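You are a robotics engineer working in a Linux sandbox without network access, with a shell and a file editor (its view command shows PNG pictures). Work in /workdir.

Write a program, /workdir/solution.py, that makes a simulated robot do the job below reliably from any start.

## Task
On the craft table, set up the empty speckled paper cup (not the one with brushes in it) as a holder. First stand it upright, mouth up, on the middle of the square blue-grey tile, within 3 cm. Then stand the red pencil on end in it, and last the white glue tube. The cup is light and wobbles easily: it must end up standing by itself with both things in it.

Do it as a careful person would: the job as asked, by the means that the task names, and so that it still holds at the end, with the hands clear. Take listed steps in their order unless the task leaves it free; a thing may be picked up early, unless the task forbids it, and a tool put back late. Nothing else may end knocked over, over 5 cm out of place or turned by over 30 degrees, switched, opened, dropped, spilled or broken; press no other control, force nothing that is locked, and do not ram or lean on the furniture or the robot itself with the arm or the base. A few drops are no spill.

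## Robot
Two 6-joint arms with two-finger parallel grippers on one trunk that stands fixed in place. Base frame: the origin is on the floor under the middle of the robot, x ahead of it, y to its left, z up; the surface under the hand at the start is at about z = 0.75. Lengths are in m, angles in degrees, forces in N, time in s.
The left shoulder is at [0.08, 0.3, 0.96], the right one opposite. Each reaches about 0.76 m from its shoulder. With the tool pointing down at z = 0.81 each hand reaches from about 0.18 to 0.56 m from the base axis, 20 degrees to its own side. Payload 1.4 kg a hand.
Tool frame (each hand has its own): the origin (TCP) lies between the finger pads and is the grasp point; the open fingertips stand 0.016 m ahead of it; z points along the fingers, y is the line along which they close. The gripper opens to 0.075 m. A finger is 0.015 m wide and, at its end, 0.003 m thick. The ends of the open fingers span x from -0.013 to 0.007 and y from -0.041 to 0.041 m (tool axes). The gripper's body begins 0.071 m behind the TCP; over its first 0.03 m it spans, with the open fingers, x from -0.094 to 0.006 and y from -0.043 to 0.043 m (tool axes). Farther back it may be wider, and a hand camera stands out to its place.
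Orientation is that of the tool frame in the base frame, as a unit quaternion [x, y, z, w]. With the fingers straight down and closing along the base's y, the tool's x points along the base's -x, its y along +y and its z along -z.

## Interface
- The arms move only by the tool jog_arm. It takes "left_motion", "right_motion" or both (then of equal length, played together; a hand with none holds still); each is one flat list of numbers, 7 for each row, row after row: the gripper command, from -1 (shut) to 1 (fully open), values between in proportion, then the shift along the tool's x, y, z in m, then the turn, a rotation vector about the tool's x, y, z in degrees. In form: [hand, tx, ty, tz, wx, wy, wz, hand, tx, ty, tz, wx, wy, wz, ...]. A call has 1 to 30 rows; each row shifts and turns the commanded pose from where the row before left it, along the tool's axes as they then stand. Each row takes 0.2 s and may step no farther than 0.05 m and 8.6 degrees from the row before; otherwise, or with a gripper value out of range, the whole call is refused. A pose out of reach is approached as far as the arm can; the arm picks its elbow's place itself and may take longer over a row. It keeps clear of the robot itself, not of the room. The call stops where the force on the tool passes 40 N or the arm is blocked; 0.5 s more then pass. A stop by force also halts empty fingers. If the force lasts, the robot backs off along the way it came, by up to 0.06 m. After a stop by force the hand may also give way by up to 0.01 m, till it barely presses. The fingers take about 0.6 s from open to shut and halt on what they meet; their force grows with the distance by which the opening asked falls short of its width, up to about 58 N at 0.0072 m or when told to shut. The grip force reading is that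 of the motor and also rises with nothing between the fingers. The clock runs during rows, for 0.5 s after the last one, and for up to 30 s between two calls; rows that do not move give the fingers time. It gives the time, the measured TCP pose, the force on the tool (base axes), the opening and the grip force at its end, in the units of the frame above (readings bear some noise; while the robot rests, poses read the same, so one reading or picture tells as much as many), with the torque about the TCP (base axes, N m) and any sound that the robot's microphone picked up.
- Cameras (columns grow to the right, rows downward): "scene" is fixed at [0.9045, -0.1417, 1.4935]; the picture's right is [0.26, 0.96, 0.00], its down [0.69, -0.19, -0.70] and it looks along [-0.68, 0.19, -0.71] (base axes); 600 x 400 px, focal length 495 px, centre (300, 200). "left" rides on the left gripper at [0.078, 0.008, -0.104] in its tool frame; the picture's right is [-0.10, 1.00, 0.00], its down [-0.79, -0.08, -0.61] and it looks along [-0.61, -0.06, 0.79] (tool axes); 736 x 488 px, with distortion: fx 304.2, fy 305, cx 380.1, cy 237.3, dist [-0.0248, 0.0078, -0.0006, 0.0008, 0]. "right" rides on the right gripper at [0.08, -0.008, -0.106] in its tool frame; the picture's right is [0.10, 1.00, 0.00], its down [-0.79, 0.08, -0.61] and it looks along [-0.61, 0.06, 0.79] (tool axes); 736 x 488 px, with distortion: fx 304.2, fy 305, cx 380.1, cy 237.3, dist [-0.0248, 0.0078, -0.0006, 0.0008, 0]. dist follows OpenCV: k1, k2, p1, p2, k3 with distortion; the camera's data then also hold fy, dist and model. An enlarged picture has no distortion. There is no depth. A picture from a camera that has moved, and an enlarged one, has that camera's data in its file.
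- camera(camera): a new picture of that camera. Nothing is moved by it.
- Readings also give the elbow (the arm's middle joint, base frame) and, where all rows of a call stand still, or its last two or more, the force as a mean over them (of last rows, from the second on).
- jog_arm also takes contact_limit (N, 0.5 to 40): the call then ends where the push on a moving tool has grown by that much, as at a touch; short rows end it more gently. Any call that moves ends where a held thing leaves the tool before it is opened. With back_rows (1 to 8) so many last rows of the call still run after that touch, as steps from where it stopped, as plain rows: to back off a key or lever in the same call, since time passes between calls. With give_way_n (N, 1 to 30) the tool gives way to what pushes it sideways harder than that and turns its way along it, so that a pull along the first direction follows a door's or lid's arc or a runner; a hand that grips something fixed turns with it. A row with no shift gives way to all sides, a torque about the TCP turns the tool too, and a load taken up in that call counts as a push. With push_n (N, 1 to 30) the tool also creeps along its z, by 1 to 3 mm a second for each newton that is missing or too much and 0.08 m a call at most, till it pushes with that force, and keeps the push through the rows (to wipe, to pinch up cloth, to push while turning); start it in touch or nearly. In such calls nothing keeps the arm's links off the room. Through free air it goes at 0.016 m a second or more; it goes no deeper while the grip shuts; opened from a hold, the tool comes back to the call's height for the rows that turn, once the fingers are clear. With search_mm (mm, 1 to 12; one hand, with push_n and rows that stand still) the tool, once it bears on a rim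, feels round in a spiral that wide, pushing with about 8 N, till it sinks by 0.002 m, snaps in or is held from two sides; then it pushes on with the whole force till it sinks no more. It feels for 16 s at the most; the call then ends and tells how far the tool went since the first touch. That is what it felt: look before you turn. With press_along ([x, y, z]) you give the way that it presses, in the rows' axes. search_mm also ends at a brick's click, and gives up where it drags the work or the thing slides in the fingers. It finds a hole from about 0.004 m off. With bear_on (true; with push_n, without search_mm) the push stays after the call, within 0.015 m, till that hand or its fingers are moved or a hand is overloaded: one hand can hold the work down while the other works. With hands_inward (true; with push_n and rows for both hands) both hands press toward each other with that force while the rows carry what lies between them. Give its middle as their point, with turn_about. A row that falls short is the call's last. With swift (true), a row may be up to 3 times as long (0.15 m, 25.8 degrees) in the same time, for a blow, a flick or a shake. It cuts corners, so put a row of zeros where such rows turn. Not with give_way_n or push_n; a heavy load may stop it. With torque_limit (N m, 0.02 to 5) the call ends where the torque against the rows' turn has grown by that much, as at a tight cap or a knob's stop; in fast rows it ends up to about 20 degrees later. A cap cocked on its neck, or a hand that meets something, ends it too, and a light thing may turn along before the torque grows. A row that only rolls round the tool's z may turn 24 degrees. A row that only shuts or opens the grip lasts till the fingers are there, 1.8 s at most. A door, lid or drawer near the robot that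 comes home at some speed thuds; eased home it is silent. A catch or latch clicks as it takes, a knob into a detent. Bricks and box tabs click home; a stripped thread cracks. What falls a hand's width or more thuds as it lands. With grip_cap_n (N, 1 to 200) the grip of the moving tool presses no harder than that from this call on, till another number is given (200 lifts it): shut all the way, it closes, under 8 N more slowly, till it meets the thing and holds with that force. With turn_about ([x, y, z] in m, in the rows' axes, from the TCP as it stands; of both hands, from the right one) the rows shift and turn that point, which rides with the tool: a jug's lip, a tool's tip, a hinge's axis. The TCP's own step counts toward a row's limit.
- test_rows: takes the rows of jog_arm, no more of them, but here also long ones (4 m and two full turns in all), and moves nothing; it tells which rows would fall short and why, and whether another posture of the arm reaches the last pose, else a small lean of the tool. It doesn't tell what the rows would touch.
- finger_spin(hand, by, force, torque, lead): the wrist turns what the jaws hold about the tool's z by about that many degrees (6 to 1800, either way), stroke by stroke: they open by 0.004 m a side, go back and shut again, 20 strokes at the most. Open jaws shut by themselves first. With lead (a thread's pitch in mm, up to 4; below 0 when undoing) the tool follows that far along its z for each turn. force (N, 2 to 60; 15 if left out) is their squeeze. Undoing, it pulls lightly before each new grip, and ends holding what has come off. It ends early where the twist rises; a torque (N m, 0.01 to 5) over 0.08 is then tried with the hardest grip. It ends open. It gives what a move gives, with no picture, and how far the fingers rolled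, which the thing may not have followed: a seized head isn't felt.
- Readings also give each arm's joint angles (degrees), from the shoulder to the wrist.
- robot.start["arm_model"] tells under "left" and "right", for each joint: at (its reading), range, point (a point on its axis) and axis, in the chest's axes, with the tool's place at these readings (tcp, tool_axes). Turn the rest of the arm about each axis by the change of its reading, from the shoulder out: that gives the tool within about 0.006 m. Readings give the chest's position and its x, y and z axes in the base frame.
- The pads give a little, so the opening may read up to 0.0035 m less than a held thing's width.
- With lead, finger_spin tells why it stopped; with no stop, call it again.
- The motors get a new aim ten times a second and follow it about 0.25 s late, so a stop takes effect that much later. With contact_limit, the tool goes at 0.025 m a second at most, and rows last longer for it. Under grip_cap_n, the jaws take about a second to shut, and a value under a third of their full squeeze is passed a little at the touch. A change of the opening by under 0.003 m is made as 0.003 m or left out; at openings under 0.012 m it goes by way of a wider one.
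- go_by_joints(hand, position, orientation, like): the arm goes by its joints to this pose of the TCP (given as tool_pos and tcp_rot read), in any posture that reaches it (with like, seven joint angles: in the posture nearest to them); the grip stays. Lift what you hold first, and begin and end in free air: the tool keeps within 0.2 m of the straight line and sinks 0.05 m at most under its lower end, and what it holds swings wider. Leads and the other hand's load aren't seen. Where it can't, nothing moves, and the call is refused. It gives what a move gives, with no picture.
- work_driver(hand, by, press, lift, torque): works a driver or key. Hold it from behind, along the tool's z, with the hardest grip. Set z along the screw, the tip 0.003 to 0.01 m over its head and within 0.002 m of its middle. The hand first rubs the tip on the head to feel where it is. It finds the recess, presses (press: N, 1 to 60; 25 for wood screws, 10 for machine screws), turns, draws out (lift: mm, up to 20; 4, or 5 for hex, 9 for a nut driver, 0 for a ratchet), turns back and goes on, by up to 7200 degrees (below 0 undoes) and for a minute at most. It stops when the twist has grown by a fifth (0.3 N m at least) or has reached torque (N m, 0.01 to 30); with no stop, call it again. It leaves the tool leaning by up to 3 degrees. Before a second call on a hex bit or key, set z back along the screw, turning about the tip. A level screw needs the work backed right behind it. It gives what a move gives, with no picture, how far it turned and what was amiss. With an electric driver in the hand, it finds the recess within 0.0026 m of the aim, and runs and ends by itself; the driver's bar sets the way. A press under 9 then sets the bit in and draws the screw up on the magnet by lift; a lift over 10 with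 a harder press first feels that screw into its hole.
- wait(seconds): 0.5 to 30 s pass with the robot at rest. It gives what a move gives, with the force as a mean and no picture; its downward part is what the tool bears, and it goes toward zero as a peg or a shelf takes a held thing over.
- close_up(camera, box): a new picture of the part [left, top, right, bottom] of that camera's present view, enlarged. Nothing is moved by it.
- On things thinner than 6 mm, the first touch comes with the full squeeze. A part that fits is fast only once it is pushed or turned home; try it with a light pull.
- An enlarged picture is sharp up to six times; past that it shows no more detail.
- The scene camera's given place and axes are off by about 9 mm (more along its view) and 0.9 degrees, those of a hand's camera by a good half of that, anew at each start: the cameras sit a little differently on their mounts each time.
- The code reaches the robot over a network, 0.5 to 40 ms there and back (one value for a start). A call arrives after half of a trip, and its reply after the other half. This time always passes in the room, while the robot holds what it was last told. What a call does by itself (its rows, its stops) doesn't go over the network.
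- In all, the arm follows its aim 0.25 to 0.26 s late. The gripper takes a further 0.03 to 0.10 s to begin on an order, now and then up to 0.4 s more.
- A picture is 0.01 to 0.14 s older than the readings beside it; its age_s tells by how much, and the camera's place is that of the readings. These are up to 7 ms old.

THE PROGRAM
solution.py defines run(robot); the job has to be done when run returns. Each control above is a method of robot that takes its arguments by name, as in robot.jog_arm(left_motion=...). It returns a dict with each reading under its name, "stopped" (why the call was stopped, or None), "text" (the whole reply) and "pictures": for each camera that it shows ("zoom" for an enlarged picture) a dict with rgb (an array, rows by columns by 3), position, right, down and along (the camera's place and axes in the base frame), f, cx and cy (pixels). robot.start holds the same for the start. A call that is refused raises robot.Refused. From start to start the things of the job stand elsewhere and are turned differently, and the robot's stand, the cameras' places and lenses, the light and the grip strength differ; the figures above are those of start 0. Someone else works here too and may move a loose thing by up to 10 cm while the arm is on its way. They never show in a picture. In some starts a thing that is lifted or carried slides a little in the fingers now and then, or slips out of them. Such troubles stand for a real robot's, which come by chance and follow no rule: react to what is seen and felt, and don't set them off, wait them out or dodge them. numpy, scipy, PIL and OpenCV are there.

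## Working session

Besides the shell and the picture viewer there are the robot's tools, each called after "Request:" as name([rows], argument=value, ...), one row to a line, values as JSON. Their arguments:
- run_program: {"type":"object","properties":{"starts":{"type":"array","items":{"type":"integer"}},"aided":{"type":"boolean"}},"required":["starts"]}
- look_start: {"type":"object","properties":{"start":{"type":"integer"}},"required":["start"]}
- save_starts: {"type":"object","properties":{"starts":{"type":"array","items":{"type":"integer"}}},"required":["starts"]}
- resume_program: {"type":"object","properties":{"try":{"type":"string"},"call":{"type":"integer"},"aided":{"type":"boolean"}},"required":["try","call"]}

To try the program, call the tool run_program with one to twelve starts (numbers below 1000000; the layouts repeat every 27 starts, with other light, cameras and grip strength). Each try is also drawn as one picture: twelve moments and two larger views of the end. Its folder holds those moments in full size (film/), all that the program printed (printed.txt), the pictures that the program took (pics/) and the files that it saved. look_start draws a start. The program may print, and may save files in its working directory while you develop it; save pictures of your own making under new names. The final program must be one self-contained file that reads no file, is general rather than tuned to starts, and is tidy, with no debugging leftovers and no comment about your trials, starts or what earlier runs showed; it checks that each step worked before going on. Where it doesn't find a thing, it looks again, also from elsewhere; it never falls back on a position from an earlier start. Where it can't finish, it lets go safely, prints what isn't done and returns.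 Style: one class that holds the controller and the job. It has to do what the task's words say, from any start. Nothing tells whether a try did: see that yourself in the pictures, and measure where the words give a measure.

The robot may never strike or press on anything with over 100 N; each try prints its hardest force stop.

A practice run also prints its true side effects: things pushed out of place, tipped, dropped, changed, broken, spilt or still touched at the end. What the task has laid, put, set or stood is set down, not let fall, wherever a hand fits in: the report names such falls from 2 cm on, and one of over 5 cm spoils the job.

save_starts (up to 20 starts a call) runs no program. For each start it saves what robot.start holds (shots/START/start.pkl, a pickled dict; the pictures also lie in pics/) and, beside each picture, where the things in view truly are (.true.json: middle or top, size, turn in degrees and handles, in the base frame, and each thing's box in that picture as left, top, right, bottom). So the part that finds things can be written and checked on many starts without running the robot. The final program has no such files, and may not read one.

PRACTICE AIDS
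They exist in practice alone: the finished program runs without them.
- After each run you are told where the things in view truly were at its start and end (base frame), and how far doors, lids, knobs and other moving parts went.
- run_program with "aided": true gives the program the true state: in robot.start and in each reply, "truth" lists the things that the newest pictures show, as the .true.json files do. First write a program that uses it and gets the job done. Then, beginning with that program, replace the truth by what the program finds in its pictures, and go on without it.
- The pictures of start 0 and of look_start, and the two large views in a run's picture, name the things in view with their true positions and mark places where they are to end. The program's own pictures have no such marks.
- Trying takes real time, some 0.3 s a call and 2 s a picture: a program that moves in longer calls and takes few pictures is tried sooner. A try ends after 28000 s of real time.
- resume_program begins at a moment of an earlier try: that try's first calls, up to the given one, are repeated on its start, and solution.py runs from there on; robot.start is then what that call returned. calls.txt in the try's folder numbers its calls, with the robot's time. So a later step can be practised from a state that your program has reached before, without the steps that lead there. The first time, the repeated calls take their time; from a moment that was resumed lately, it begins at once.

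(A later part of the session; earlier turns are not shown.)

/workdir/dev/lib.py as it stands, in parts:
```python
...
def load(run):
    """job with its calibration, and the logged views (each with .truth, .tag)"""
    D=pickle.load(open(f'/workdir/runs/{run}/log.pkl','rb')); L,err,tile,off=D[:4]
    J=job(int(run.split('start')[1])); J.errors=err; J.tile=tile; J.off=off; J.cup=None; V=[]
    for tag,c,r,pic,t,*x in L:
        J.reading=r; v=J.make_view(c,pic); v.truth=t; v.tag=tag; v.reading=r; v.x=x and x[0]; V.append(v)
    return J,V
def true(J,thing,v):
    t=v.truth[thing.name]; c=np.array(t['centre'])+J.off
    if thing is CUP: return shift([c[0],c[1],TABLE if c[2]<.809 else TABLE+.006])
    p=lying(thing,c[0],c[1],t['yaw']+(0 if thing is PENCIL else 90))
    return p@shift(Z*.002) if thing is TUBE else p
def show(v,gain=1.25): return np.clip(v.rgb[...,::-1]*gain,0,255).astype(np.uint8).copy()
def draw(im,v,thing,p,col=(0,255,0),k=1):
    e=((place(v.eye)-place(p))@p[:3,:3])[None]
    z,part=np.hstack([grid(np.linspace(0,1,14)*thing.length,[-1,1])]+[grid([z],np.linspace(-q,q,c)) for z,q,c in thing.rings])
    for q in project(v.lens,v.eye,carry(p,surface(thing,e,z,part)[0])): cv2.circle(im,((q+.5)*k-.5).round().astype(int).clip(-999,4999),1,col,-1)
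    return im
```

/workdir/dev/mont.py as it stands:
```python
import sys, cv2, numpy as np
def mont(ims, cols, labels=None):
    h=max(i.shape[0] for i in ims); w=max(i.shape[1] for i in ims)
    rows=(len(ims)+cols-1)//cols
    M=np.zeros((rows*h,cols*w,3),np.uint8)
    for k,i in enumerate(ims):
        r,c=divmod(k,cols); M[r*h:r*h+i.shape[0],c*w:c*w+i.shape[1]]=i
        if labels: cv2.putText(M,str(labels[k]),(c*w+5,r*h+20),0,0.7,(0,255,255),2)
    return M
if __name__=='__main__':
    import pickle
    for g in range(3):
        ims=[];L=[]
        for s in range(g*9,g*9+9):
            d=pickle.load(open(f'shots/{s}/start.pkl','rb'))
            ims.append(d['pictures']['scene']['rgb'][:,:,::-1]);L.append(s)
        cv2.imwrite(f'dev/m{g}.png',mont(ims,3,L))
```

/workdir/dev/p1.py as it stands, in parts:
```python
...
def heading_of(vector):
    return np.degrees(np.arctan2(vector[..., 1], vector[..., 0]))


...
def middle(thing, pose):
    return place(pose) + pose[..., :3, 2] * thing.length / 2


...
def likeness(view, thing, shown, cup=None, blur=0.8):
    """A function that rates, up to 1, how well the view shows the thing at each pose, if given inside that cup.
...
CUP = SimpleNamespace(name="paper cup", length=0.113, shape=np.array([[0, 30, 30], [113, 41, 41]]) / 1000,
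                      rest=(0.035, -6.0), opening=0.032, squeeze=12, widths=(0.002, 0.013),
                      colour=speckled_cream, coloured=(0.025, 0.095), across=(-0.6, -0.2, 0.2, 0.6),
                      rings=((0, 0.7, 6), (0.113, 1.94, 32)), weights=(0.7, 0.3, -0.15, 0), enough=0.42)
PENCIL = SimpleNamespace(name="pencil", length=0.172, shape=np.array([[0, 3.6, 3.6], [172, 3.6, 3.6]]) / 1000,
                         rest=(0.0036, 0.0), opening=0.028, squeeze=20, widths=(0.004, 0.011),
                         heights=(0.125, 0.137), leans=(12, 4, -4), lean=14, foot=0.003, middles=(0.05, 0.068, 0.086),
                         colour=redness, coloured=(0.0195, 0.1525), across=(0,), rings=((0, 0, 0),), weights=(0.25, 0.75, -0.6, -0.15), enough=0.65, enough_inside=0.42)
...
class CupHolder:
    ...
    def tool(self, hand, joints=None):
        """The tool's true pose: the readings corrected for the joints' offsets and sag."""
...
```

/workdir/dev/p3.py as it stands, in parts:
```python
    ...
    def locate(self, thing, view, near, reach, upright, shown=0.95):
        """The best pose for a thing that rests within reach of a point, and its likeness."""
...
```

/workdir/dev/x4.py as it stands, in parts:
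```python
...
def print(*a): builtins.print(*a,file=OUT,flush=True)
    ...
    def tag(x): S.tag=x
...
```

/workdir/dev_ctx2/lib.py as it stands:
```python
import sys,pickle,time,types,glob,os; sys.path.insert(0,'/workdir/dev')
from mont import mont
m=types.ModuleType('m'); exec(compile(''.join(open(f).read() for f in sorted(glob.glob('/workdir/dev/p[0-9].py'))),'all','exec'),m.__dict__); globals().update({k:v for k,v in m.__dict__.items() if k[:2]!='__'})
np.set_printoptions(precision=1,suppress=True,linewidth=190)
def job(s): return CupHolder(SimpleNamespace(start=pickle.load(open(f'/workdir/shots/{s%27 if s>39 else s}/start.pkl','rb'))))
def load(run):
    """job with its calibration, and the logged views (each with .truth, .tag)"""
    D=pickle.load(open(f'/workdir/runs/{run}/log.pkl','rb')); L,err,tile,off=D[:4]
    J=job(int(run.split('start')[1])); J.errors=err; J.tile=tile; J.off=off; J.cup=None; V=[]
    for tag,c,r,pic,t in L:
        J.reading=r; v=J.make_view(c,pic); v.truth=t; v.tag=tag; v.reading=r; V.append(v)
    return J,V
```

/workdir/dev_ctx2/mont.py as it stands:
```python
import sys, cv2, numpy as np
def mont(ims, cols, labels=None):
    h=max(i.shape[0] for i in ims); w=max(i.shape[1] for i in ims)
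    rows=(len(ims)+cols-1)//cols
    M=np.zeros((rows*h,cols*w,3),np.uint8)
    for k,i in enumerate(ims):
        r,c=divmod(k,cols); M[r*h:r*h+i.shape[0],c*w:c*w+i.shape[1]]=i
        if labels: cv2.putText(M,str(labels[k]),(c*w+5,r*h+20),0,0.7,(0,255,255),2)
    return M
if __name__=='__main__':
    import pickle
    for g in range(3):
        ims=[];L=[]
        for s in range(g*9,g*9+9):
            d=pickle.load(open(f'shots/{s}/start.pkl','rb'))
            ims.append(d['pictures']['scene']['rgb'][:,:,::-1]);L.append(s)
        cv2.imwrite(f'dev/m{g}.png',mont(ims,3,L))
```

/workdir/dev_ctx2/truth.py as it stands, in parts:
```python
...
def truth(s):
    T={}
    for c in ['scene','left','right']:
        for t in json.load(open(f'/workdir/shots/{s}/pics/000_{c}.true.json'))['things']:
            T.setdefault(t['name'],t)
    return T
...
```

Request:
run_program(starts=[0,5,9,16,22,24], aided=true)

```text
start 0: the program ran to its end; ended at 464 s after 201 calls; force stops 0; side effects: none; picture: runs/014_start0/film.png
truly, at the start (base frame, m): paper cup middle [0.552, 0.018, 0.806], turned -90.0 degrees; work tile top [0.305, 0.085, 0.756], turned 94.0 degrees; pencil middle [0.509, 0.137, 0.754], turned 155.0 degrees; glue tube middle [0.391, -0.147, 0.756], turned -86.0 degrees; clay cat charm middle [0.41, -0.29, 0.757], turned -90.0 degrees; charm clasp middle [0.407, -0.287, 0.752], turned to 0.0 degrees (shut 0.0, open 360.0); unpainted heart middle [0.384, 0.3, 0.754], turned -80.0 degrees; yellow swivel ring middle [0.405, -0.267, 0.752], turned to -0.0 degrees (shut -100.0, open 100.0); unpainted heart middle [0.399, 0.366, 0.754], turned -125.0 degrees; bear key charm middle [0.396, -0.217, 0.754], turned -90.0 degrees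; mobile phone middle [0.327, -0.349, 0.755], turned -83.0 degrees; unpainted bear middle [0.321, 0.26, 0.754], turned -75.0 degrees; phone side button middle [0.362, -0.384, 0.755], slid to -0.0 (shut 0.0, open 0.001); unpainted bear middle [0.301, 0.33, 0.754], turned -110.0 degrees; case snap tab middle [0.52, -0.202, 0.817], turned to -0.0 degrees (shut 0.0, open 25.0); findings case middle [0.516, -0.289, 0.758], turned -15.0 degrees
truly, at the end (base frame, m): paper cup middle [0.309, 0.075, 0.812], turned -95.0 degrees; pencil middle [0.317, 0.047, 0.847], turned -71.0 degrees; glue tube middle [0.311, 0.078, 0.811], turned -62.0 degrees; clay cat charm middle [0.41, -0.29, 0.757], turned -90.0 degrees; unpainted heart middle [0.384, 0.3, 0.754], turned -80.0 degrees; yellow swivel ring middle [0.405, -0.267, 0.752], turned to -0.0 degrees (shut -100.0, open 100.0); unpainted bear middle [0.321, 0.26, 0.754], turned -75.0 degrees; mobile phone middle [0.327, -0.349, 0.755], turned -83.0 degrees; bear key charm middle [0.396, -0.217, 0.754], turned -90.0 degrees; unpainted heart middle [0.399, 0.366, 0.754], turned -125.0 degrees; unpainted bear middle [0.301, 0.33, 0.754], turned -110.0 degrees; case snap tab middle [0.52, -0.202, 0.817], turned to -0.0 degrees (shut 0.0, open 25.0); phone side button middle [0.362, -0.384, 0.755], slid to -0.0 (shut 0.0, open 0.001); case lid middle [0.533, -0.226, 0.786], turned to 136.2 degrees (shut 0.0, open 136.0); glue cap middle [0.334, 0.09, 0.854], turned -62.0 degrees; clay star bead middle [0.412, -0.166, 0.754], turned -91.0 degrees
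truly, parts that move: charm clasp turns from 0 (shut) to 360 (open) degrees: 0 at the start, 0 to 0 on the way, 0 at the end; yellow swivel ring turns from -100 (shut) to 100 (open) degrees: -0 at the start, -0 to -0 on the way, -0 at the end; phone side button slides from 0 (shut) to 1 (open) mm: -0 at the start, -0 to -0 on the way, -0 at the end; case snap tab turns from 0 (shut) to 25 (open) degrees: -0 at the start, -0 to -0 on the way, -0 at the end; blue clasp gate turns from 0 (shut) to 28 (open) degrees: -0 at the start, -0 to -0 on the way, -0 at the end; blue swivel ring turns from 0 (shut) to 360 (open) degrees: -0 at the start, -0 to -0 on the way, -0 at the end; case lid turns from 0 (shut) to 136 (open) degrees: 136.2 at the start, 136.2 to 136.2 on the way, 136.2 at the end; box flap turns from 178 (shut) to 0 (open) degrees: -0 at the start, -0 to -0 on the way, -0 at the end

start 5: the program ran to its end; ended at 458 s after 186 calls; force stops 0; side effects: none; picture: runs/014_start5/film.png
truly, at the start (base frame, m): paper cup middle [0.602, 0.018, 0.806], turned -90.0 degrees; work tile top [0.362, -0.014, 0.756], turned -82.0 degrees; pencil middle [0.555, 0.244, 0.754], turned 100.0 degrees; glue tube middle [0.441, -0.147, 0.756], turned -86.0 degrees; mobile phone middle [0.377, -0.349, 0.755], turned -83.0 degrees; clay cat charm middle [0.46, -0.29, 0.757], turned -90.0 degrees; unpainted heart middle [0.434, 0.3, 0.754], turned -80.0 degrees; unpainted bear middle [0.371, 0.26, 0.754], turned -75.0 degrees; unpainted bear middle [0.351, 0.33, 0.754], turned -110.0 degrees; yellow swivel ring middle [0.455, -0.267, 0.752], turned to -0.0 degrees (shut -100.0, open 100.0); phone side button middle [0.412, -0.384, 0.755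], slid to -0.0 (shut 0.0, open 0.001); unpainted heart middle [0.449, 0.366, 0.754], turned -125.0 degrees; bear key charm middle [0.446, -0.217, 0.754], turned -90.0 degrees; acrylic clay roller middle [0.41, 0.443, 0.762], turned -87.0 degrees; clay star bead middle [0.462, -0.166, 0.754], turned -91.0 degrees; case snap tab middle [0.57, -0.202, 0.817], turned to -0.0 degrees (shut 0.0, open 25.0)
truly, at the end (base frame, m): paper cup middle [0.365, -0.015, 0.812], turned -111.0 degrees; work tile top [0.362, -0.014, 0.756], turned -82.0 degrees; pencil middle [0.384, -0.035, 0.845], turned 141.0 degrees; glue tube middle [0.381, -0.005, 0.817], turned -66.0 degrees; mobile phone middle [0.377, -0.349, 0.755], turned -83.0 degrees; unpainted bear middle [0.351, 0.33, 0.754], turned -110.0 degrees; unpainted bear middle [0.371, 0.26, 0.754], turned -75.0 degrees; unpainted heart middle [0.434, 0.3, 0.754], turned -80.0 degrees; clay cat charm middle [0.46, -0.29, 0.757], turned -90.0 degrees; yellow swivel ring middle [0.455, -0.267, 0.752], turned to -0.0 degrees (shut -100.0, open 100.0); phone side button middle [0.412, -0.384, 0.755], slid to -0.0 (shut 0.0, open 0.001); bear key charm middle [0.446, -0.217, 0.754], turned -90.0 degrees; unpainted heart middle [0.449, 0.366, 0.754], turned -125.0 degrees; acrylic clay roller middle [0.41, 0.443, 0.762], turned -87.0 degrees; clay star bead middle [0.462, -0.166, 0.754], turned -91.0 degrees; case snap tab middle [0.57, -0.202, 0.817], turned to -0.0 degrees (shut 0.0, open 25.0)
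truly, parts that move: yellow swivel ring turns from -100 (shut) to 100 (open) degrees: -0 at the start, -0 to -0 on the way, -0 at the end; phone side button slides from 0 (shut) to 1 (open) mm: -0 at the start, -0 to -0 on the way, -0 at the end; case snap tab turns from 0 (shut) to 25 (open) degrees: -0 at the start, -0 to -0 on the way, -0 at the end; blue clasp gate turns from 0 (shut) to 28 (open) degrees: -0 at the start, -0 to -0 on the way, -0 at the end; blue swivel ring turns from 0 (shut) to 360 (open) degrees: -0 at the start, -0 to -0 on the way, -0 at the end; pliers handle turns from 0 (shut) to 34 (open) degrees: -0 at the start, -0 to -0 on the way, -0 at the end; case lid turns from 0 (shut) to 136 (open) degrees: 136.2 at the start, 136.2 to 136.2 on the way, 136.2 at the end; box flap turns from 178 (shut) to 0 (open) degrees: -0 at the start, -0 to -0 on the way, -0 at the end

start 9: the program ran to its end; ended at 747 s after 304 calls; force stops 0; side effects: none; picture: runs/014_start9/film.png
truly, at the start (base frame, m): paper cup middle [0.602, 0.018, 0.806], turned -90.0 degrees; work tile top [0.37, 0.042, 0.756], turned 175.0 degrees; pencil middle [0.57, 0.206, 0.754], turned -161.0 degrees; glue tube middle [0.441, -0.147, 0.756], turned -86.0 degrees; unpainted heart middle [0.434, 0.3, 0.754], turned -80.0 degrees; mobile phone middle [0.377, -0.349, 0.755], turned -83.0 degrees; unpainted bear middle [0.371, 0.26, 0.754], turned -75.0 degrees; clay cat charm middle [0.46, -0.29, 0.757], turned -90.0 degrees; unpainted bear middle [0.351, 0.33, 0.754], turned -110.0 degrees; yellow swivel ring middle [0.455, -0.267, 0.752], turned to -0.0 degrees (shut -100.0, open 100.0); phone side button middle [0.412, -0.384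, 0.755], slid to -0.0 (shut 0.0, open 0.001); unpainted heart middle [0.449, 0.366, 0.754], turned -125.0 degrees; bear key charm middle [0.446, -0.217, 0.754], turned -90.0 degrees; acrylic clay roller middle [0.41, 0.443, 0.762], turned -87.0 degrees; clay star bead middle [0.462, -0.166, 0.754], turned -91.0 degrees; case snap tab middle [0.57, -0.202, 0.817], turned to -0.0 degrees (shut 0.0, open 25.0)
truly, at the end (base frame, m): paper cup middle [0.38, 0.04, 0.812], turned -115.0 degrees; pencil middle [0.4, 0.021, 0.845], turned -48.0 degrees; glue tube middle [0.386, 0.05, 0.814], turned -52.0 degrees; mobile phone middle [0.377, -0.349, 0.755], turned -83.0 degrees; unpainted bear middle [0.371, 0.26, 0.754], turned -75.0 degrees; unpainted bear middle [0.351, 0.33, 0.754], turned -110.0 degrees; unpainted heart middle [0.434, 0.3, 0.754], turned -80.0 degrees; clay cat charm middle [0.46, -0.29, 0.757], turned -90.0 degrees; yellow swivel ring middle [0.455, -0.267, 0.752], turned to -0.0 degrees (shut -100.0, open 100.0); bear key charm middle [0.446, -0.217, 0.754], turned -90.0 degrees; unpainted heart middle [0.449, 0.366, 0.754], turned -125.0 degrees; acrylic clay roller middle [0.41, 0.443, 0.762], turned -87.0 degrees; clay star bead middle [0.462, -0.166, 0.754], turned -91.0 degrees; case snap tab middle [0.57, -0.202, 0.817], turned to -0.0 degrees (shut 0.0, open 25.0); glue cap middle [0.401, 0.062, 0.86], turned -52.0 degrees; findings case middle [0.566, -0.289, 0.758], turned -15.0 degrees
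truly, parts that move: yellow swivel ring turns from -100 (shut) to 100 (open) degrees: -0 at the start, -0 to -0 on the way, -0 at the end; phone side button slides from 0 (shut) to 1 (open) mm: -0 at the start, -0 to -0 on the way, -0 at the end; case snap tab turns from 0 (shut) to 25 (open) degrees: -0 at the start, -0 to -0 on the way, -0 at the end; blue clasp gate turns from 0 (shut) to 28 (open) degrees: -0 at the start, -0 to -0 on the way, -0 at the end; blue swivel ring turns from 0 (shut) to 360 (open) degrees: -0 at the start, -0 to -0 on the way, -0 at the end; case lid turns from 0 (shut) to 136 (open) degrees: 136.2 at the start, 136.2 to 136.2 on the way, 136.2 at the end; box flap turns from 178 (shut) to 0 (open) degrees: -0 at the start, -0 to -0 on the way, -0 at the end; pliers handle turns from 0 (shut) to 34 (open) degrees: -0 at the start, -0 to -0 on the way, -0 at the end

start 16: the program ran to its end; ended at 492 s after 212 calls; force stops 0; side effects: none; picture: runs/014_start16/film.png
truly, at the start (base frame, m): paper cup middle [0.602, -0.032, 0.806], turned -90.0 degrees; work tile top [0.359, -0.05, 0.756], turned -95.0 degrees; pencil middle [0.509, 0.197, 0.754], turned 4.0 degrees; glue tube middle [0.441, -0.197, 0.756], turned -86.0 degrees; unpainted bear middle [0.351, 0.28, 0.754], turned -110.0 degrees; unpainted heart middle [0.449, 0.316, 0.754], turned -125.0 degrees; bear key charm middle [0.446, -0.267, 0.754], turned -90.0 degrees; yellow swivel ring middle [0.455, -0.317, 0.752], turned to -0.0 degrees (shut -100.0, open 100.0); clay cat charm middle [0.46, -0.34, 0.757], turned -90.0 degrees; unpainted heart middle [0.434, 0.25, 0.754], turned -80.0 degrees; acrylic clay roller middle [0.41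, 0.393, 0.762], turned -87.0 degrees; mobile phone middle [0.377, -0.399, 0.755], turned -83.0 degrees; unpainted bear middle [0.371, 0.21, 0.754], turned -75.0 degrees; clay star bead middle [0.462, -0.216, 0.754], turned -91.0 degrees; glue cap middle [0.492, -0.194, 0.759], turned -86.0 degrees; case snap tab middle [0.57, -0.252, 0.817], turned to -0.0 degrees (shut 0.0, open 25.0)
truly, at the end (base frame, m): paper cup middle [0.364, -0.053, 0.812], turned -123.0 degrees; work tile top [0.359, -0.05, 0.756], turned -95.0 degrees; pencil middle [0.381, -0.075, 0.845], turned -51.0 degrees; glue tube middle [0.367, -0.051, 0.811], turned -75.0 degrees; unpainted bear middle [0.351, 0.28, 0.754], turned -110.0 degrees; unpainted heart middle [0.449, 0.316, 0.754], turned -125.0 degrees; unpainted heart middle [0.434, 0.25, 0.754], turned -80.0 degrees; acrylic clay roller middle [0.41, 0.393, 0.762], turned -87.0 degrees; bear key charm middle [0.446, -0.267, 0.754], turned -90.0 degrees; yellow swivel ring middle [0.455, -0.317, 0.752], turned to -0.0 degrees (shut -100.0, open 100.0); clay cat charm middle [0.46, -0.34, 0.757], turned -90.0 degrees; unpainted bear middle [0.371, 0.21, 0.754], turned -75.0 degrees; mobile phone middle [0.377, -0.399, 0.755], turned -83.0 degrees; clay star bead middle [0.462, -0.216, 0.754], turned -91.0 degrees; case snap tab middle [0.57, -0.252, 0.817], turned to -0.0 degrees (shut 0.0, open 25.0); star key clasp middle [0.461, -0.152, 0.752], turned -90.0 degrees
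truly, parts that move: yellow swivel ring turns from -100 (shut) to 100 (open) degrees: -0 at the start, -0 to -0 on the way, -0 at the end; case snap tab turns from 0 (shut) to 25 (open) degrees: -0 at the start, -0 to -0 on the way, -0 at the end; blue clasp gate turns from 0 (shut) to 28 (open) degrees: -0 at the start, -0 to -0 on the way, -0 at the end; blue swivel ring turns from 0 (shut) to 360 (open) degrees: -0 at the start, -0 to -0 on the way, -0 at the end; case lid turns from 0 (shut) to 136 (open) degrees: 136.2 at the start, 136.2 to 136.2 on the way, 136.2 at the end; chain link turns from -100 (shut) to 100 (open) degrees: -0 at the start, -0 to -0 on the way, -0 at the end; box flap turns from 178 (shut) to 0 (open) degrees: -0 at the start, -0 to -0 on the way, -0 at the end; pliers handle turns from 0 (shut) to 34 (open) degrees: -0 at the start, -0 to -0 on the way, -0 at the end

start 22: the program ran to its end; ended at 471 s after 203 calls; force stops 0; side effects: none; picture: runs/014_start22/film.png
truly, at the start (base frame, m): paper cup middle [0.652, -0.032, 0.806], turned -90.0 degrees; work tile top [0.426, -0.015, 0.756], turned -43.0 degrees; pencil middle [0.616, 0.147, 0.754], turned 9.0 degrees; glue tube middle [0.491, -0.197, 0.756], turned -86.0 degrees; unpainted bear middle [0.401, 0.28, 0.754], turned -110.0 degrees; unpainted bear middle [0.421, 0.21, 0.754], turned -75.0 degrees; unpainted heart middle [0.484, 0.25, 0.754], turned -80.0 degrees; mobile phone middle [0.427, -0.399, 0.755], turned -83.0 degrees; bear key charm middle [0.496, -0.267, 0.754], turned -90.0 degrees; acrylic clay roller middle [0.46, 0.393, 0.762], turned -87.0 degrees; unpainted heart middle [0.499, 0.316, 0.754], turned -125.0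 degrees; yellow swivel ring middle [0.505, -0.317, 0.752], turned to -0.0 degrees (shut -100.0, open 100.0); clay cat charm middle [0.51, -0.34, 0.757], turned -90.0 degrees; clay star bead middle [0.512, -0.216, 0.754], turned -91.0 degrees; glue cap middle [0.542, -0.194, 0.759], turned -86.0 degrees; star key clasp middle [0.511, -0.152, 0.752], turned -90.0 degrees
truly, at the end (base frame, m): paper cup middle [0.429, -0.015, 0.812], turned -112.0 degrees; work tile top [0.426, -0.015, 0.756], turned -43.0 degrees; pencil middle [0.449, -0.035, 0.846], turned 130.0 degrees; glue tube middle [0.43, -0.009, 0.811], turned -53.0 degrees; unpainted bear middle [0.401, 0.28, 0.754], turned -110.0 degrees; unpainted bear middle [0.421, 0.21, 0.754], turned -75.0 degrees; acrylic clay roller middle [0.46, 0.393, 0.762], turned -87.0 degrees; mobile phone middle [0.427, -0.399, 0.755], turned -83.0 degrees; unpainted heart middle [0.484, 0.25, 0.754], turned -80.0 degrees; unpainted heart middle [0.499, 0.316, 0.754], turned -125.0 degrees; bear key charm middle [0.496, -0.267, 0.754], turned -90.0 degrees; yellow swivel ring middle [0.505, -0.317, 0.752], turned to -0.0 degrees (shut -100.0, open 100.0); clay cat charm middle [0.51, -0.34, 0.757], turned -90.0 degrees; clay star bead middle [0.512, -0.216, 0.754], turned -91.0 degrees; star key clasp middle [0.511, -0.152, 0.752], turned -90.0 degrees; case snap tab middle [0.62, -0.252, 0.817], turned to -0.0 degrees (shut 0.0, open 25.0)
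truly, parts that move: yellow swivel ring turns from -100 (shut) to 100 (open) degrees: -0 at the start, -0 to -0 on the way, -0 at the end; blue clasp gate turns from 0 (shut) to 28 (open) degrees: -0 at the start, -0 to -0 on the way, -0 at the end; blue swivel ring turns from 0 (shut) to 360 (open) degrees: -0 at the start, -0 to -0 on the way, -0 at the end; case snap tab turns from 0 (shut) to 25 (open) degrees: -0 at the start, -0 to -0 on the way, -0 at the end; case lid turns from 0 (shut) to 136 (open) degrees: 136.2 at the start, 136.2 to 136.2 on the way, 136.2 at the end; box flap turns from 178 (shut) to 0 (open) degrees: -0 at the start, -0 to -0 on the way, -0 at the end; pliers handle turns from 0 (shut) to 34 (open) degrees: -0 at the start, -0 to -0 on the way, -0 at the end; chain link turns from -100 (shut) to 100 (open) degrees: -0 at the start, -0 to -0 on the way, -0 at the end

start 24: the program ran to its end; ended at 403 s after 165 calls; force stops 0; side effects: none; picture: runs/014_start24/film.png
truly, at the start (base frame, m): paper cup middle [0.602, -0.032, 0.806], turned -90.0 degrees; work tile top [0.401, -0.05, 0.756], turned 101.0 degrees; pencil middle [0.443, 0.155, 0.754], turned 175.0 degrees; glue tube middle [0.441, -0.197, 0.756], turned -86.0 degrees; unpainted bear middle [0.351, 0.28, 0.754], turned -110.0 degrees; unpainted heart middle [0.449, 0.316, 0.754], turned -125.0 degrees; bear key charm middle [0.446, -0.267, 0.754], turned -90.0 degrees; yellow swivel ring middle [0.455, -0.317, 0.752], turned to -0.0 degrees (shut -100.0, open 100.0); unpainted heart middle [0.434, 0.25, 0.754], turned -80.0 degrees; clay cat charm middle [0.46, -0.34, 0.757], turned -90.0 degrees; acrylic clay roller middle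 [0.41, 0.393, 0.762], turned -87.0 degrees; unpainted bear middle [0.371, 0.21, 0.754], turned -75.0 degrees; mobile phone middle [0.377, -0.399, 0.755], turned -83.0 degrees; clay star bead middle [0.462, -0.216, 0.754], turned -91.0 degrees; glue cap middle [0.492, -0.194, 0.759], turned -86.0 degrees; case snap tab middle [0.57, -0.252, 0.817], turned to -0.0 degrees (shut 0.0, open 25.0)
truly, at the end (base frame, m): paper cup middle [0.406, -0.053, 0.812], turned -101.0 degrees; work tile top [0.401, -0.05, 0.756], turned 101.0 degrees; pencil middle [0.419, -0.077, 0.845], turned 116.0 degrees; glue tube middle [0.41, -0.049, 0.811], turned -74.0 degrees; unpainted bear middle [0.351, 0.28, 0.754], turned -110.0 degrees; unpainted heart middle [0.449, 0.316, 0.754], turned -125.0 degrees; unpainted heart middle [0.434, 0.25, 0.754], turned -80.0 degrees; bear key charm middle [0.446, -0.267, 0.754], turned -90.0 degrees; acrylic clay roller middle [0.41, 0.393, 0.762], turned -87.0 degrees; yellow swivel ring middle [0.455, -0.317, 0.752], turned to -0.0 degrees (shut -100.0, open 100.0); clay cat charm middle [0.46, -0.34, 0.757], turned -90.0 degrees; unpainted bear middle [0.371, 0.21, 0.754], turned -75.0 degrees; mobile phone middle [0.377, -0.399, 0.755], turned -83.0 degrees; clay star bead middle [0.462, -0.216, 0.754], turned -91.0 degrees; case snap tab middle [0.57, -0.252, 0.817], turned to -0.0 degrees (shut 0.0, open 25.0); star key clasp middle [0.461, -0.152, 0.752], turned -90.0 degrees
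truly, parts that move: yellow swivel ring turns from -100 (shut) to 100 (open) degrees: -0 at the start, -0 to -0 on the way, -0 at the end; case snap tab turns from 0 (shut) to 25 (open) degrees: -0 at the start, -0 to -0 on the way, -0 at the end; blue clasp gate turns from 0 (shut) to 28 (open) degrees: -0 at the start, -0 to -0 on the way, -0 at the end; blue swivel ring turns from 0 (shut) to 360 (open) degrees: -0 at the start, -0 to -0 on the way, -0 at the end; pliers handle turns from 0 (shut) to 34 (open) degrees: -0 at the start, -0 to -0 on the way, -0 at the end; case lid turns from 0 (shut) to 136 (open) degrees: 136.2 at the start, 136.2 to 136.2 on the way, 136.2 at the end; box flap turns from 178 (shut) to 0 (open) degrees: -0 at the start, -0 to -0 on the way, -0 at the end; chain link turns from -100 (shut) to 100 (open) degrees: -0.1 at the start, -0.1 to -0.1 on the way, -0.1 at the end
```

```bash
cd /workdir; cat > dev/sm.sh <<'E'
# compact summaries
for d in "$@"; do echo "== $d"; awk '/again/{printf "%s:%s ",$2,$3; next} /found pap/{next} {print}' runs/$d/out.txt | sed -E 's/ +/ /g; s/\. / /g; s/\.\]/]/g; s/\[ /[/g' | grep -v -E "^Done" | tr '\n' '|' | sed -E 's/\| ?([0-9]+ found|Trouble)/\n\1/g'; echo; done
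E
bash dev/sm.sh 014_start{0,5,9,16,22,24}
```

```text
== 014_start0
cal 1.2 [-4.6 1.7 0 ]| plan l 0.1 [0 38 108] [77 -7 -64]|pap:0.55 pap:0.54 took 0.0072 [5 10 1]| bring [0.1 780.8 0 ]| 16 grip 0.44 [-1 2 2 0 3 -2 -3] [1 4 1]| 20 in pen 0.10 glu 0.26 cup [6 -10 -0]
22 found pen 0.91 [502 145 754] [-3 6 0]| plan l 5.0 [-11 0 84] [97 0 26] [522 185 754] 46.0|pen:0.91 pen:0.88 took 0.0058 [-1 14 0]| bring [0 776 0]
26 found pen 0.91 [528 177 754] [-2 1 0]| plan l 1.2 [-11 0 140] [98 0 -21]|pen:0.92 pen:0.92 took 0.0058 [0 3 1]| 31 grip 0.82 [1 -1 -3 0 -1 0 -11] [6 5 2]|pap:0.52 entry [2 -2 -0 0 62 0] 0.0 pen [325 50 847] y-45 t88| 35 in pen 0.83 [3 0 2] glu 0.44 cup [6 -10 -0]
39 found glu 0.56 [385 -150 756] [-1 -4 0]| plan r 12.5 [-11 0 45] [97 0 26] [325 -150 756] 54.0|glu:0.65 glu:0.64 took 0.0202 [-4 0 0]| bring [1 776.9 0 ]
43 found glu 0.57 [328 -154 756] [-4 -6 0]| plan r 1.9 [-10 0 92] [93 0 -37]|glu:0.66 glu:0.63 took 0.0166 [-7 -4 1]| 48 grip 0.41 [1 -1 -1 -0 -2 0 3] [1 0 3]|pap:0.45 entry [-14 -7 9 -29 46 -1] 3.1 glu [311 78 811] y-62 t30| 52 in pen 0.79 [4 -1 2] glu 0.68 [4 1 6] cup [6 -9 -0]|pap [309 75 812] y-95 t0 pen [317 47 847] y-71 t93 glu [311 78 811] y-62 t30|
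== 014_start5
cal 0.67 [1.3 0.7 0 ]| plan l 0.2 [0 38 108] [77 -7 -64]|pap:0.40 pap:0.46 took 0.0062 [-3 5 -1]| bring [2.7 779 0 ]| 16 grip 0.59 [-1 0 1 1 -5 -3 -3] [-2 0 -2]| 20 in pen 0.09 glu 0.21 cup [3 -1 -0]
22 found pen 0.91 [551 252 754] [-5 8 0]| plan l 4.1 [-11 -1 127] [99 12 -7]
Trouble: the pencil is no longer where it was.| 27 in pen 0.08 glu 0.22 cup [3 -1 -0]
29 found pen 0.91 [550 252 754] [-6 7 0]| plan l 4.0 [-11 -1 127] [99 12 -7]|pen:0.95 pen:0.94 took 0.0059 [0 8 0]| 34 grip 0.81 [0 -3 -0 -0 -3 1 -0] [0 -1 -3]|pap:0.59 entry [2 -2 -1 1 69 -1] 0.0 pen [384 -33 845] y140 t75| 38 in pen 0.85 [-1 0 3] glu 0.25 cup [3 -2 -0]
41 found glu 0.56 [442 -150 756] [0 -3 0]| plan r 15.7 [-11 0 45] [97 0 26] [382 -170 756] 43.0|glu:0.68 glu:0.65 took 0.02 [-5 -1 1]| bring [0.9 776.8 0 ]
45 found glu 0.59 [385 -168 756] [-3 -3 0]| plan r 4.8 [-10 0 91] [96 0 -28]|glu:0.68 glu:0.74 took 0.0163 [-5 -1 1]| 50 grip 0.42 [1 -1 -0 -0 5 0 -9] [-6 -5 -3]| 52 grip 0.38 [-0 -0 0 -1 5 0 -3] [-10 -6 -6]|pap:0.55 entry [-16 -6 9 -13 64 -2] 2.8 glu [381 -5 817] y-66 t13| 56 in pen 0.85 [-1 2 2] glu 0.58 [1 0 6] cup [3 -2 -0]|pap [365 -15 812] y-111 t0 pen [384 -35 845] y141 t76 glu [381 -5 817] y-66 t13|
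== 014_start9
cal 0.79 [3.2 2.5 0 ]| plan l 0.1 [0 38 108] [77 -7 -64]|pap:0.38 pap:0.47 took 0.0051 [-6 2 0]| bring [0 779.8 0 ]| 19 grip 0.57 [-1 0 2 0 -1 -1 -1] [-4 -2 1]| 23 in pen 0.09 glu 0.20 cup [8 -0 -0]
25 found pen 0.90 [565 209 754] [-9 1 0]| plan l 5.2 [-11 -0 88] [97 -0 -26] [545 229 754] -121.0|pen:0.92 Trouble: the pencil is no longer where it was.| 31 in pen 0.15 glu 0.23 cup [8 -0 -0]
33 found pen 0.90 [575 111 754] [-8 0 0]| plan l 5.9 [-11 0 84] [97 0 26] [535 171 754] 81.0|pen:0.89 pen:0.90 took 0.0056 [-4 -9 2]| bring [0 770.8 0 ]
37 found pen 0.90 [535 175 754] [-5 -3 0]| plan l 0.7 [-11 0 128] [98 0 -21]
Trouble: the pencil is no longer where it was.| 42 in pen 0.09 glu 0.23 cup [8 -1 -0]
44 found pen 0.90 [535 175 754] [-5 -3 0]| plan l 1.4 [-11 0 128] [98 0 -21]
Trouble: the pencil is no longer where it was.| 49 in pen 0.08 glu 0.22 cup [8 -0 -0]
51 found pen 0.91 [536 175 754] [-4 -2 0]| plan l 1.1 [-11 0 128] [98 0 -21]
Trouble: the pencil is no longer where it was.| 56 in pen 0.09 glu 0.21 cup [8 0 -0]
58 found pen 0.91 [536 174 754] [-4 -3 0]| plan l 1.0 [-11 -0 44] [98 0 21]
Trouble: the pencil is no longer where it was.| 63 in pen 0.09 glu 0.25 cup [8 -0 -0]
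65 found pen 0.91 [534 174 754] [-6 -3 0]| plan l 0.7 [-11 0 128] [98 0 -21]|pen:0.90 pen:0.95 took 0.0059 [-6 4 2]| 70 grip 0.82 [-0 -0 -1 -0 0 3 7] [-1 -2 5]|pap:0.56 entry [1 -1 0 -1 64 -0] 0.0 pen [401 23 845] y-42 t102| 74 in pen 0.84 [0 -1 3] glu 0.25 cup [10 -2 -0]
77 found glu 0.57 [443 -148 756] [-1 -4 0]| plan r 14.3 [-11 0 48] [100 0 0] [363 -188 756] 63.0|glu:0.67 glu:0.66 took 0.02 [-3 -3 0]| bring [2.4 774.3 0 ]
81 found glu 0.60 [363 -188 756] [-5 -3 0]| plan r 1.6 [-10 0 92] [93 0 -37]|glu:0.62 glu:0.66 took 0.0163 [-2 -2 0]| 86 grip 0.46 [1 2 -1 1 -3 -0 -13] [0 -3 -8]| 88 grip 0.45 [-0 1 2 -1 5 -1 -0] [-3 -5 -9]|pap:0.55 entry [-14 -9 3 -8 48 -1] 1.0 glu [386 50 814] y-52 t24| 92 in pen 0.82 [-1 1 2] glu 0.60 [2 -1 6] cup [11 -2 -0]|pap [380 40 812] y-115 t0 pen [400 21 845] y-48 t103 glu [386 50 814] y-52 t24|
== 014_start16
cal 1.0 [0.3 -1 0 ]| plan l 0.1 [0 38 108] [77 -7 -64]
Trouble: the paper cup is no longer where it was.| plan l 0.2 [0 38 108] [77 -7 -64]|pap:0.38 Trouble: the paper cup is no longer where it was.| plan l 0.2 [0 38 108] [77 -7 -64]|pap:0.37 Trouble: the paper cup is no longer where it was.| plan l 0.2 [0 38 108] [77 -7 -64]|pap:0.38 pap:0.43 took 0.0051 [-2 0 -1]| bring [4.5 778.8 0 ]| 34 grip 0.59 [1 -1 -0 1 -0 -0 -3] [-4 -1 0]| 38 in pen 0.08 glu 0.26 cup [5 -2 -0]
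40 found pen 0.92 [510 199 754] [1 3 0]| plan l 4.2 [-11 0 125] [100 0 7]|pen:0.91 pen:0.90 took 0.0061 [0 -4 1]| 45 grip 0.90 [0 2 1 0 0 1 3] [-1 -3 5]|pap:0.60 entry [1 -2 0 -1 81 -1] 0.0 pen [382 -73 845] y-46 t73| 49 in pen 0.84 [2 -2 2] glu 0.28 cup [6 -2 -0]
52 found glu 0.57 [441 -199 756] [-1 -1 0]| plan r 13.7 [-11 0 45] [97 0 26] [381 -219 756] 43.0|glu:0.68 glu:0.63 took 0.0201 [-4 2 1]| bring [0.6 776.4 0 ]
56 found glu 0.56 [382 -222 756] [-4 -2 0]| plan r 3.8 [-10 0 92] [93 0 -37]|glu:0.64 glu:0.66 took 0.0163 [-4 3 1]| 61 grip 0.49 [1 -1 -2 0 1 1 -3] [-3 2 1]|pap:0.51 entry [-16 -5 5 -14 48 -1] 1.4 glu [367 -51 811] y-75 t30| 65 in pen 0.75 [-3 3 -1] glu 0.69 [2 3 6] cup [6 -3 -0]|pap [364 -53 812] y-123 t0 pen [381 -75 845] y-51 t73 glu [367 -51 811] y-75 t30|
== 014_start22
cal 0.56 [-1.7 1.1 0 ]| plan l 1.0 [0 38 108] [77 -7 -64]|pap:0.64 pap:0.64 took 0.0056 [-2 -1 1]| bring [0.4 773.3 0 ]| 17 grip 0.64 [-0 -1 1 0 -0 -1 -2] [-2 -2 -1]| 21 in pen 0.08 glu 0.25 cup [4 -0 -0]
23 found pen 0.92 [621 150 754] [7 2 0]| plan l 4.9 [-10 -0 91] [87 -0 -50] [601 150 754] -130.0|pen:0.92 pen:0.91 took 0.0064 [8 -2 2]| bring [0 775.3 0 ]
27 found pen 0.92 [603 148 754] [4 4 0]| plan l 0.3 [-11 0 140] [98 0 -21]|pen:0.95 pen:0.94 took 0.006 [0 5 1]| 32 grip 0.90 [0 2 -1 -0 1 0 -2] [-1 -1 -3]|pap:0.56 entry [2 -2 0 0 65 -0] 0.0 pen [452 -33 846] y139 t75| 36 in pen 0.85 [0 1 3] glu 0.23 cup [4 -1 -0]
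39 found glu 0.56 [491 -198 756] [2 -2 0]| plan r 18.1 [-11 2 45] [95 -17 26] [431 -238 756] 75.0|glu:0.64 glu:0.65 took 0.02 [0 -2 1]| bring [1.4 773.8 0 ]
43 found glu 0.55 [430 -237 756] [1 -3 0]| plan r 4.0 [-10 0 91] [96 0 -28]|glu:0.61 glu:0.60 took 0.0168 [-1 -3 2]| 48 grip 0.45 [-0 0 1 -0 -1 -0 1] [-1 -2 1]|pap:0.59 entry [-14 -6 10 8 51 3] 2.5 glu [430 -9 811] y-53 t29| 52 in pen 0.79 [-1 2 2] glu 0.60 [1 0 6] cup [4 -0 -0]|pap [429 -15 812] y-112 t0 pen [449 -35 846] y130 t75 glu [430 -9 811] y-53 t29|
== 014_start24
cal 0.71 [2.7 0.4 0 ]| plan l 0.2 [0 38 108] [77 -7 -64]|pap:0.49 pap:0.65 took 0.0059 [-3 1 0]| bring [1.2 779 0 ]| 16 grip 0.57 [-0 2 1 0 -1 -0 0] [-2 -2 2]| 20 in pen 0.09 glu 0.26 cup [6 -3 -0]
22 found pen 0.92 [436 158 754] [-10 2 0]| plan l 1.3 [-11 0 127] [100 0 -7]|pen:0.95 pen:0.94 took 0.0063 [-10 -1 1]| 27 grip 0.91 [-0 2 1 -0 -1 1 -3] [0 0 -4]|pap:0.52 entry [2 -2 0 0 71 -0] 0.0 pen [425 -73 845] y133 t74| 31 in pen 0.86 [-1 2 3] glu 0.24 cup [6 -4 -0]
34 found glu 0.52 [445 -199 756] [1 -2 0]| plan r 14.3 [-11 0 48] [100 0 0] [385 -179 756] -16.0|glu:0.66 glu:0.67 took 0.02 [-1 -4 0]| bring [0.8 777.7 0 ]
38 found glu 0.55 [386 -179 756] [0 -2 0]| plan r 7.4 [-10 0 91] [96 0 -28]|glu:0.68 glu:0.68 took 0.0163 [-2 -4 1]| 43 grip 0.47 [-1 1 2 0 -1 -0 -1] [0 -3 2]|pap:0.49 entry [-17 -2 12 -10 51 1] 3.4 glu [410 -49 811] y-74 t29| 47 in pen 0.80 [1 -1 4] glu 0.66 [2 1 7] cup [6 -3 -0]|pap [406 -53 812] y-101 t0 pen [419 -77 845] y116 t74 glu [410 -49 811] y-74 t29|
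```

```bash
cd /workdir/dev; cat > t22.py <<'E'
from lib import *
ims=[];lab=[]
for run,thing,n in (('014_start16',CUP,3),('014_start9',CUP,1),('014_start9',PENCIL,7),('014_start5',PENCIL,1)):
    J,V=load(run)
    I=[i for i,v in enumerate(V) if v.tag=='pre '+thing.name][:n]
    if n==7: I=[I[1],I[4],I[5]]
    for i in I:
        v=V[i]; tp=true(J,thing,v); p,s=J.locate(thing,v,middle(thing,tp),.02,thing is CUP,.5)
        print(run,i,round(s,2),(middle(thing,p)-middle(thing,tp))*1e3,likeness(v,thing,.5)(tp[None])*100)
        ims.append(cv2.resize(draw(show(v),v,thing,p)[:400,110:630],None,fx=.72,fy=.72,interpolation=cv2.INTER_AREA)); lab.append(f'{run} {i}')
cv2.imwrite('m0.png',mont(ims,4,lab))
E
python t22.py
```

```text
014_start16 13 0.31 [-6.8 -1.2  0. ] [6.1]
014_start16 14 0.72 [ 2.2 -3.1  0. ] [46.4]
014_start16 20 0.38 [-11.    5.5   0. ] [23.]
014_start9 15 0.38 [-14.7   6.9   0. ] [20.1]
014_start9 26 0.91 [-82.2 -24.9   0. ] [20.6]
014_start9 34 0.9 [-7.5 -7.   0. ] [28.2]
014_start9 37 0.93 [-19.4  15.1   0. ] [0.6]
014_start5 22 0.96 [39.5 -4.7  0. ] [-0.2]
```

View /workdir/dev/m0.png

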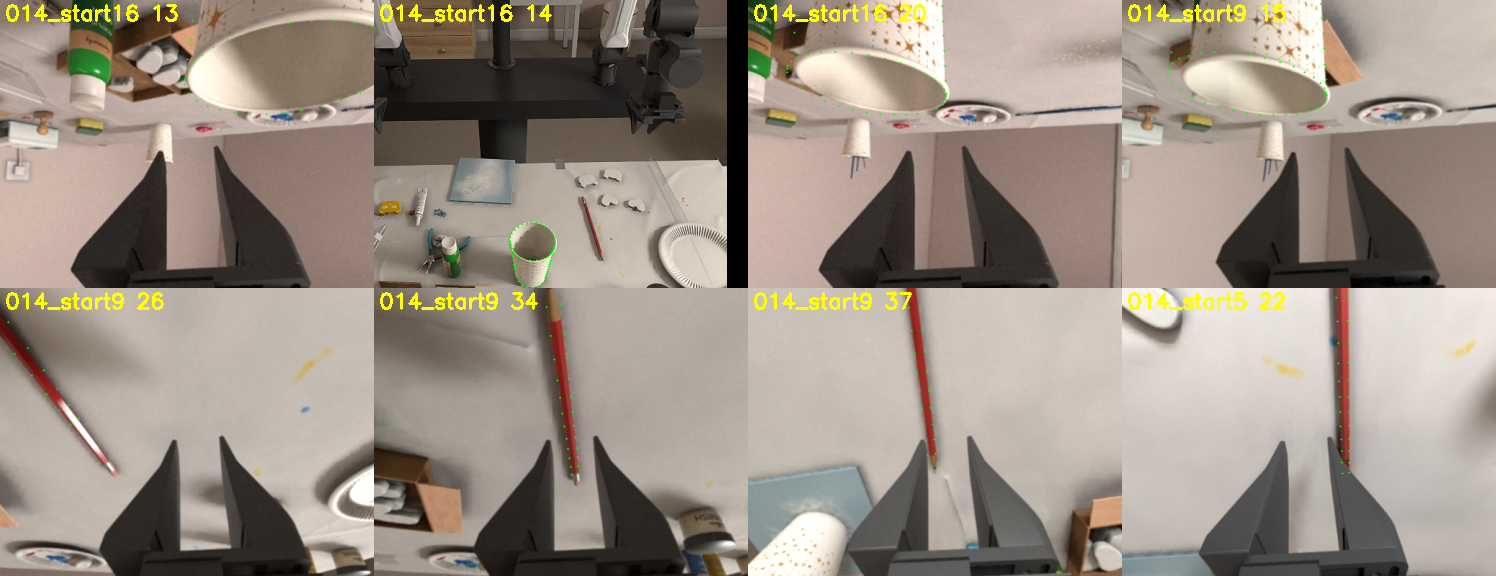

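```bash
cd /workdir/dev; cat > t23.py <<'E'
from lib import *
for run in ('014_start9','014_start5','014_start0','014_start22'):
    J,V=load(run); print(run,np.degrees(J.errors['left'][:6]))
    for i,v in enumerate(V):
        if v.tag not in('pre pencil','find pencil') or v.camera!='left' or 'pencil' not in v.truth: continue
        thing=PENCIL; tp=true(J,thing,v); p,s=J.locate(thing,v,middle(thing,tp),.02,False,.5)
        d=(middle(thing,p)-middle(thing,tp)); t=J.tool('left',v.joints); a=p[:3,2]*np.sign(p[0,2]+.3*p[1,2])
        print(i,v.tag[:3],np.degrees(v.joints).round().astype(int),f'{s:.2f}',(d*1e3).round()[:2],'ax/lat',np.round([d@a*1e3,np.cross(a,d)[2]*1e3]),'head',heading_of(a).round(),v.truth['pencil']['yaw'])
E
python t23.py
```

```text
014_start9 [-0.3  0.4  0.4  2.2  0.5  0.3]
23 fin [ 15  51  43  74  90 -51] 0.91 [-10.   2.] ax/lat [-9.  5.] head 18.0 -161.0
24 fin [ 6 50 42 78 89 51] 0.90 [-9.  1.] ax/lat [-8.  4.] head 19.0 -161.0
25 pre [11 55 60 49 97 29] 0.92 [-15.  -3.] ax/lat [-15.   2.] head 19.0 -161.0
26 pre [11 55 64 44 97 29] 0.91 [-82. -25.] ax/lat [-86.   5.] head 20.0 -159.0
31 fin [ 25  41  54  65  91 -50] 0.92 [-7.  1.] ax/lat [-6.  3.] head 21.0 -159.0
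32 fin [17 42 57 62 89 50] 0.90 [-8. -0.] ax/lat [-8.  3.] head 21.0 -159.0
33 pre [20 73 26 67 99 41] 0.89 [-8. -6.] ax/lat [-9. -3.] head 21.0 -159.0
34 pre [21 73 28 64 99 41] 0.90 [-8. -7.] ax/lat [-10.  -4.] head 20.0 -159.0
35 fin [ 20  42  49  77  91 -50] 0.91 [-3. -3.] ax/lat [-3.  3.] head 80.0 -99.0
36 fin [11 42 54 72 89 50] 0.90 [-5. -3.] ax/lat [-3.  4.] head 80.0 -99.0
37 pre [ 29  68  41  73 101 -71] 0.93 [-19.  15.] ax/lat [11. 22.] head 80.0 -99.0
42 fin [ 20  44  47  77  90 -51] 0.91 [-4. -2.] ax/lat [-3.  4.] head 80.0 -99.0
43 fin [11 42 55 72 89 51] 0.90 [-5. -3.] ax/lat [-4.  5.] head 80.0 -99.0
44 pre [ 29  66  42  72 101 -71] 0.92 [-24.  -2.] ax/lat [-6. 23.] head 80.0 -99.0
49 fin [ 19  43  49  77  90 -51] 0.91 [-4. -1.] ax/lat [-2.  4.] head 80.0 -99.0
50 fin [11 42 54 72 89 51] 0.91 [-4. -2.] ax/lat [-3.  4.] head 81.0 -99.0
51 pre [ 29  66  42  72 101 -71] 0.93 [-15.  18.] ax/lat [15. 17.] head 80.0 -99.0
56 fin [ 20  44  48  77  90 -50] 0.91 [-4. -2.] ax/lat [-3.  3.] head 80.0 -99.0
57 fin [11 43 54 72 89 50] 0.91 [-4. -3.] ax/lat [-4.  4.] head 80.0 -99.0
58 pre [ 29  67  41  72 101 -71] 0.92 [-19.  17.] ax/lat [13. 22.] head 80.0 -99.0
63 fin [ 20  43  49  77  90 -50] 0.91 [-4. -2.] ax/lat [-2.  4.] head 80.0 -99.0
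64 fin [11 43 54 72 89 50] 0.91 [-6. -3.] ax/lat [-4.  5.] head 80.0 -99.0
65 pre [ 29  68  41  72 101 -70] 0.90 [-14.   5.] ax/lat [ 2. 14.] head 80.0 -99.0
66 pre [ 29  63  54  64 101 -72] 0.95 [-3.  6.] ax/lat [5. 4.] head 81.0 -99.0
014_start5 [-0.2 -0.1  0.4 -3.4  1.   0.1]
20 fin [ 10  31  70  64  90 -51] 0.90 [-5.  9.] ax/lat [10.  3.] head 100.0 100.0
21 fin [ 1 52 46 76 89 50] 0.91 [-5.  8.] ax/lat [8. 4.] head 99.0 100.0
22 pre [ 16  67  40  70  95 -64] 0.96 [40. -5.] ax/lat [-11. -38.] head 100.0 100.0
27 fin [ 10  32  70  65  90 -51] 0.89 [-6. 11.] ax/lat [11.  4.] head 99.0 100.0
28 fin [ 2 52 47 76 89 50] 0.91 [-6.  7.] ax/lat [8. 5.] head 99.0 100.0
29 pre [ 16  67  42  70  96 -65] 0.95 [-2.  7.] ax/lat [7. 1.] head 99.0 100.0
30 pre [ 16  69  41  68  96 -65] 0.94 [-2. 10.] ax/lat [10.  0.] head 100.0 100.0
014_start0 [-0.6 -0.1  1.7 -4.4  1.6 -0.8]
20 fin [ 24  39  58  77  89 -50] 0.91 [-3.  6.] ax/lat [-5.  5.] head -24.0 155.0
21 fin [15 42 56 76 88 50] 0.91 [-3.  6.] ax/lat [-5.  5.] head -24.0 155.0
22 pre [19 49 72 45 87 -4] 0.91 [-3. 10.] ax/lat [-7.  8.] head -25.0 155.0
23 pre [19 52 74 42 87 -6] 0.88 [-3.  9.] ax/lat [-6.  7.] head -24.0 155.0
24 fin [ 18  43  52  80  90 -50] 0.91 [-1.  0.] ax/lat [-0.  1.] head 47.0 -134.0
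25 fin [10 47 48 79 88 51] 0.91 [-2.  1.] ax/lat [-0.  2.] head 47.0 -134.0
26 pre [  30   48   80   51  100 -103] 0.92 [-0.  3.] ax/lat [2. 2.] head 46.0 -134.0
27 pre [  30   50   81   48  100 -105] 0.92 [-0.  5.] ax/lat [4. 3.] head 46.0 -134.0
014_start22 [ 0.1 -0.1  0.3 -0.   0.2 -2.7]
21 fin [ 19  57  26  80  91 -48] 0.91 [6. 3.] ax/lat [7. 2.] head 9.0 9.0
22 fin [10 62 22 80 89 53] 0.92 [7. 2.] ax/lat [7. 1.] head 10.0 9.0
23 pre [ 17  62  51  39 103  26] 0.92 [ 7. -1.] ax/lat [ 7. -2.] head 9.0 9.0
24 pre [ 17  64  52  36 103  26] 0.91 [2. 0.] ax/lat [2. 0.] head 10.0 9.0
25 fin [ 20  48  44  72  91 -48] 0.92 [5. 6.] ax/lat [ 8. -0.] head 50.0 50.0
26 fin [11 50 44 70 88 53] 0.92 [4. 4.] ax/lat [ 5. -0.] head 50.0 50.0
27 pre [ 28  71  35  72 101 -98] 0.95 [3. 3.] ax/lat [ 4. -0.] head 50.0 50.0
28 pre [ 29  70  39  67 101 -98] 0.94 [2. 2.] ax/lat [ 3. -0.] head 50.0 50.0
```

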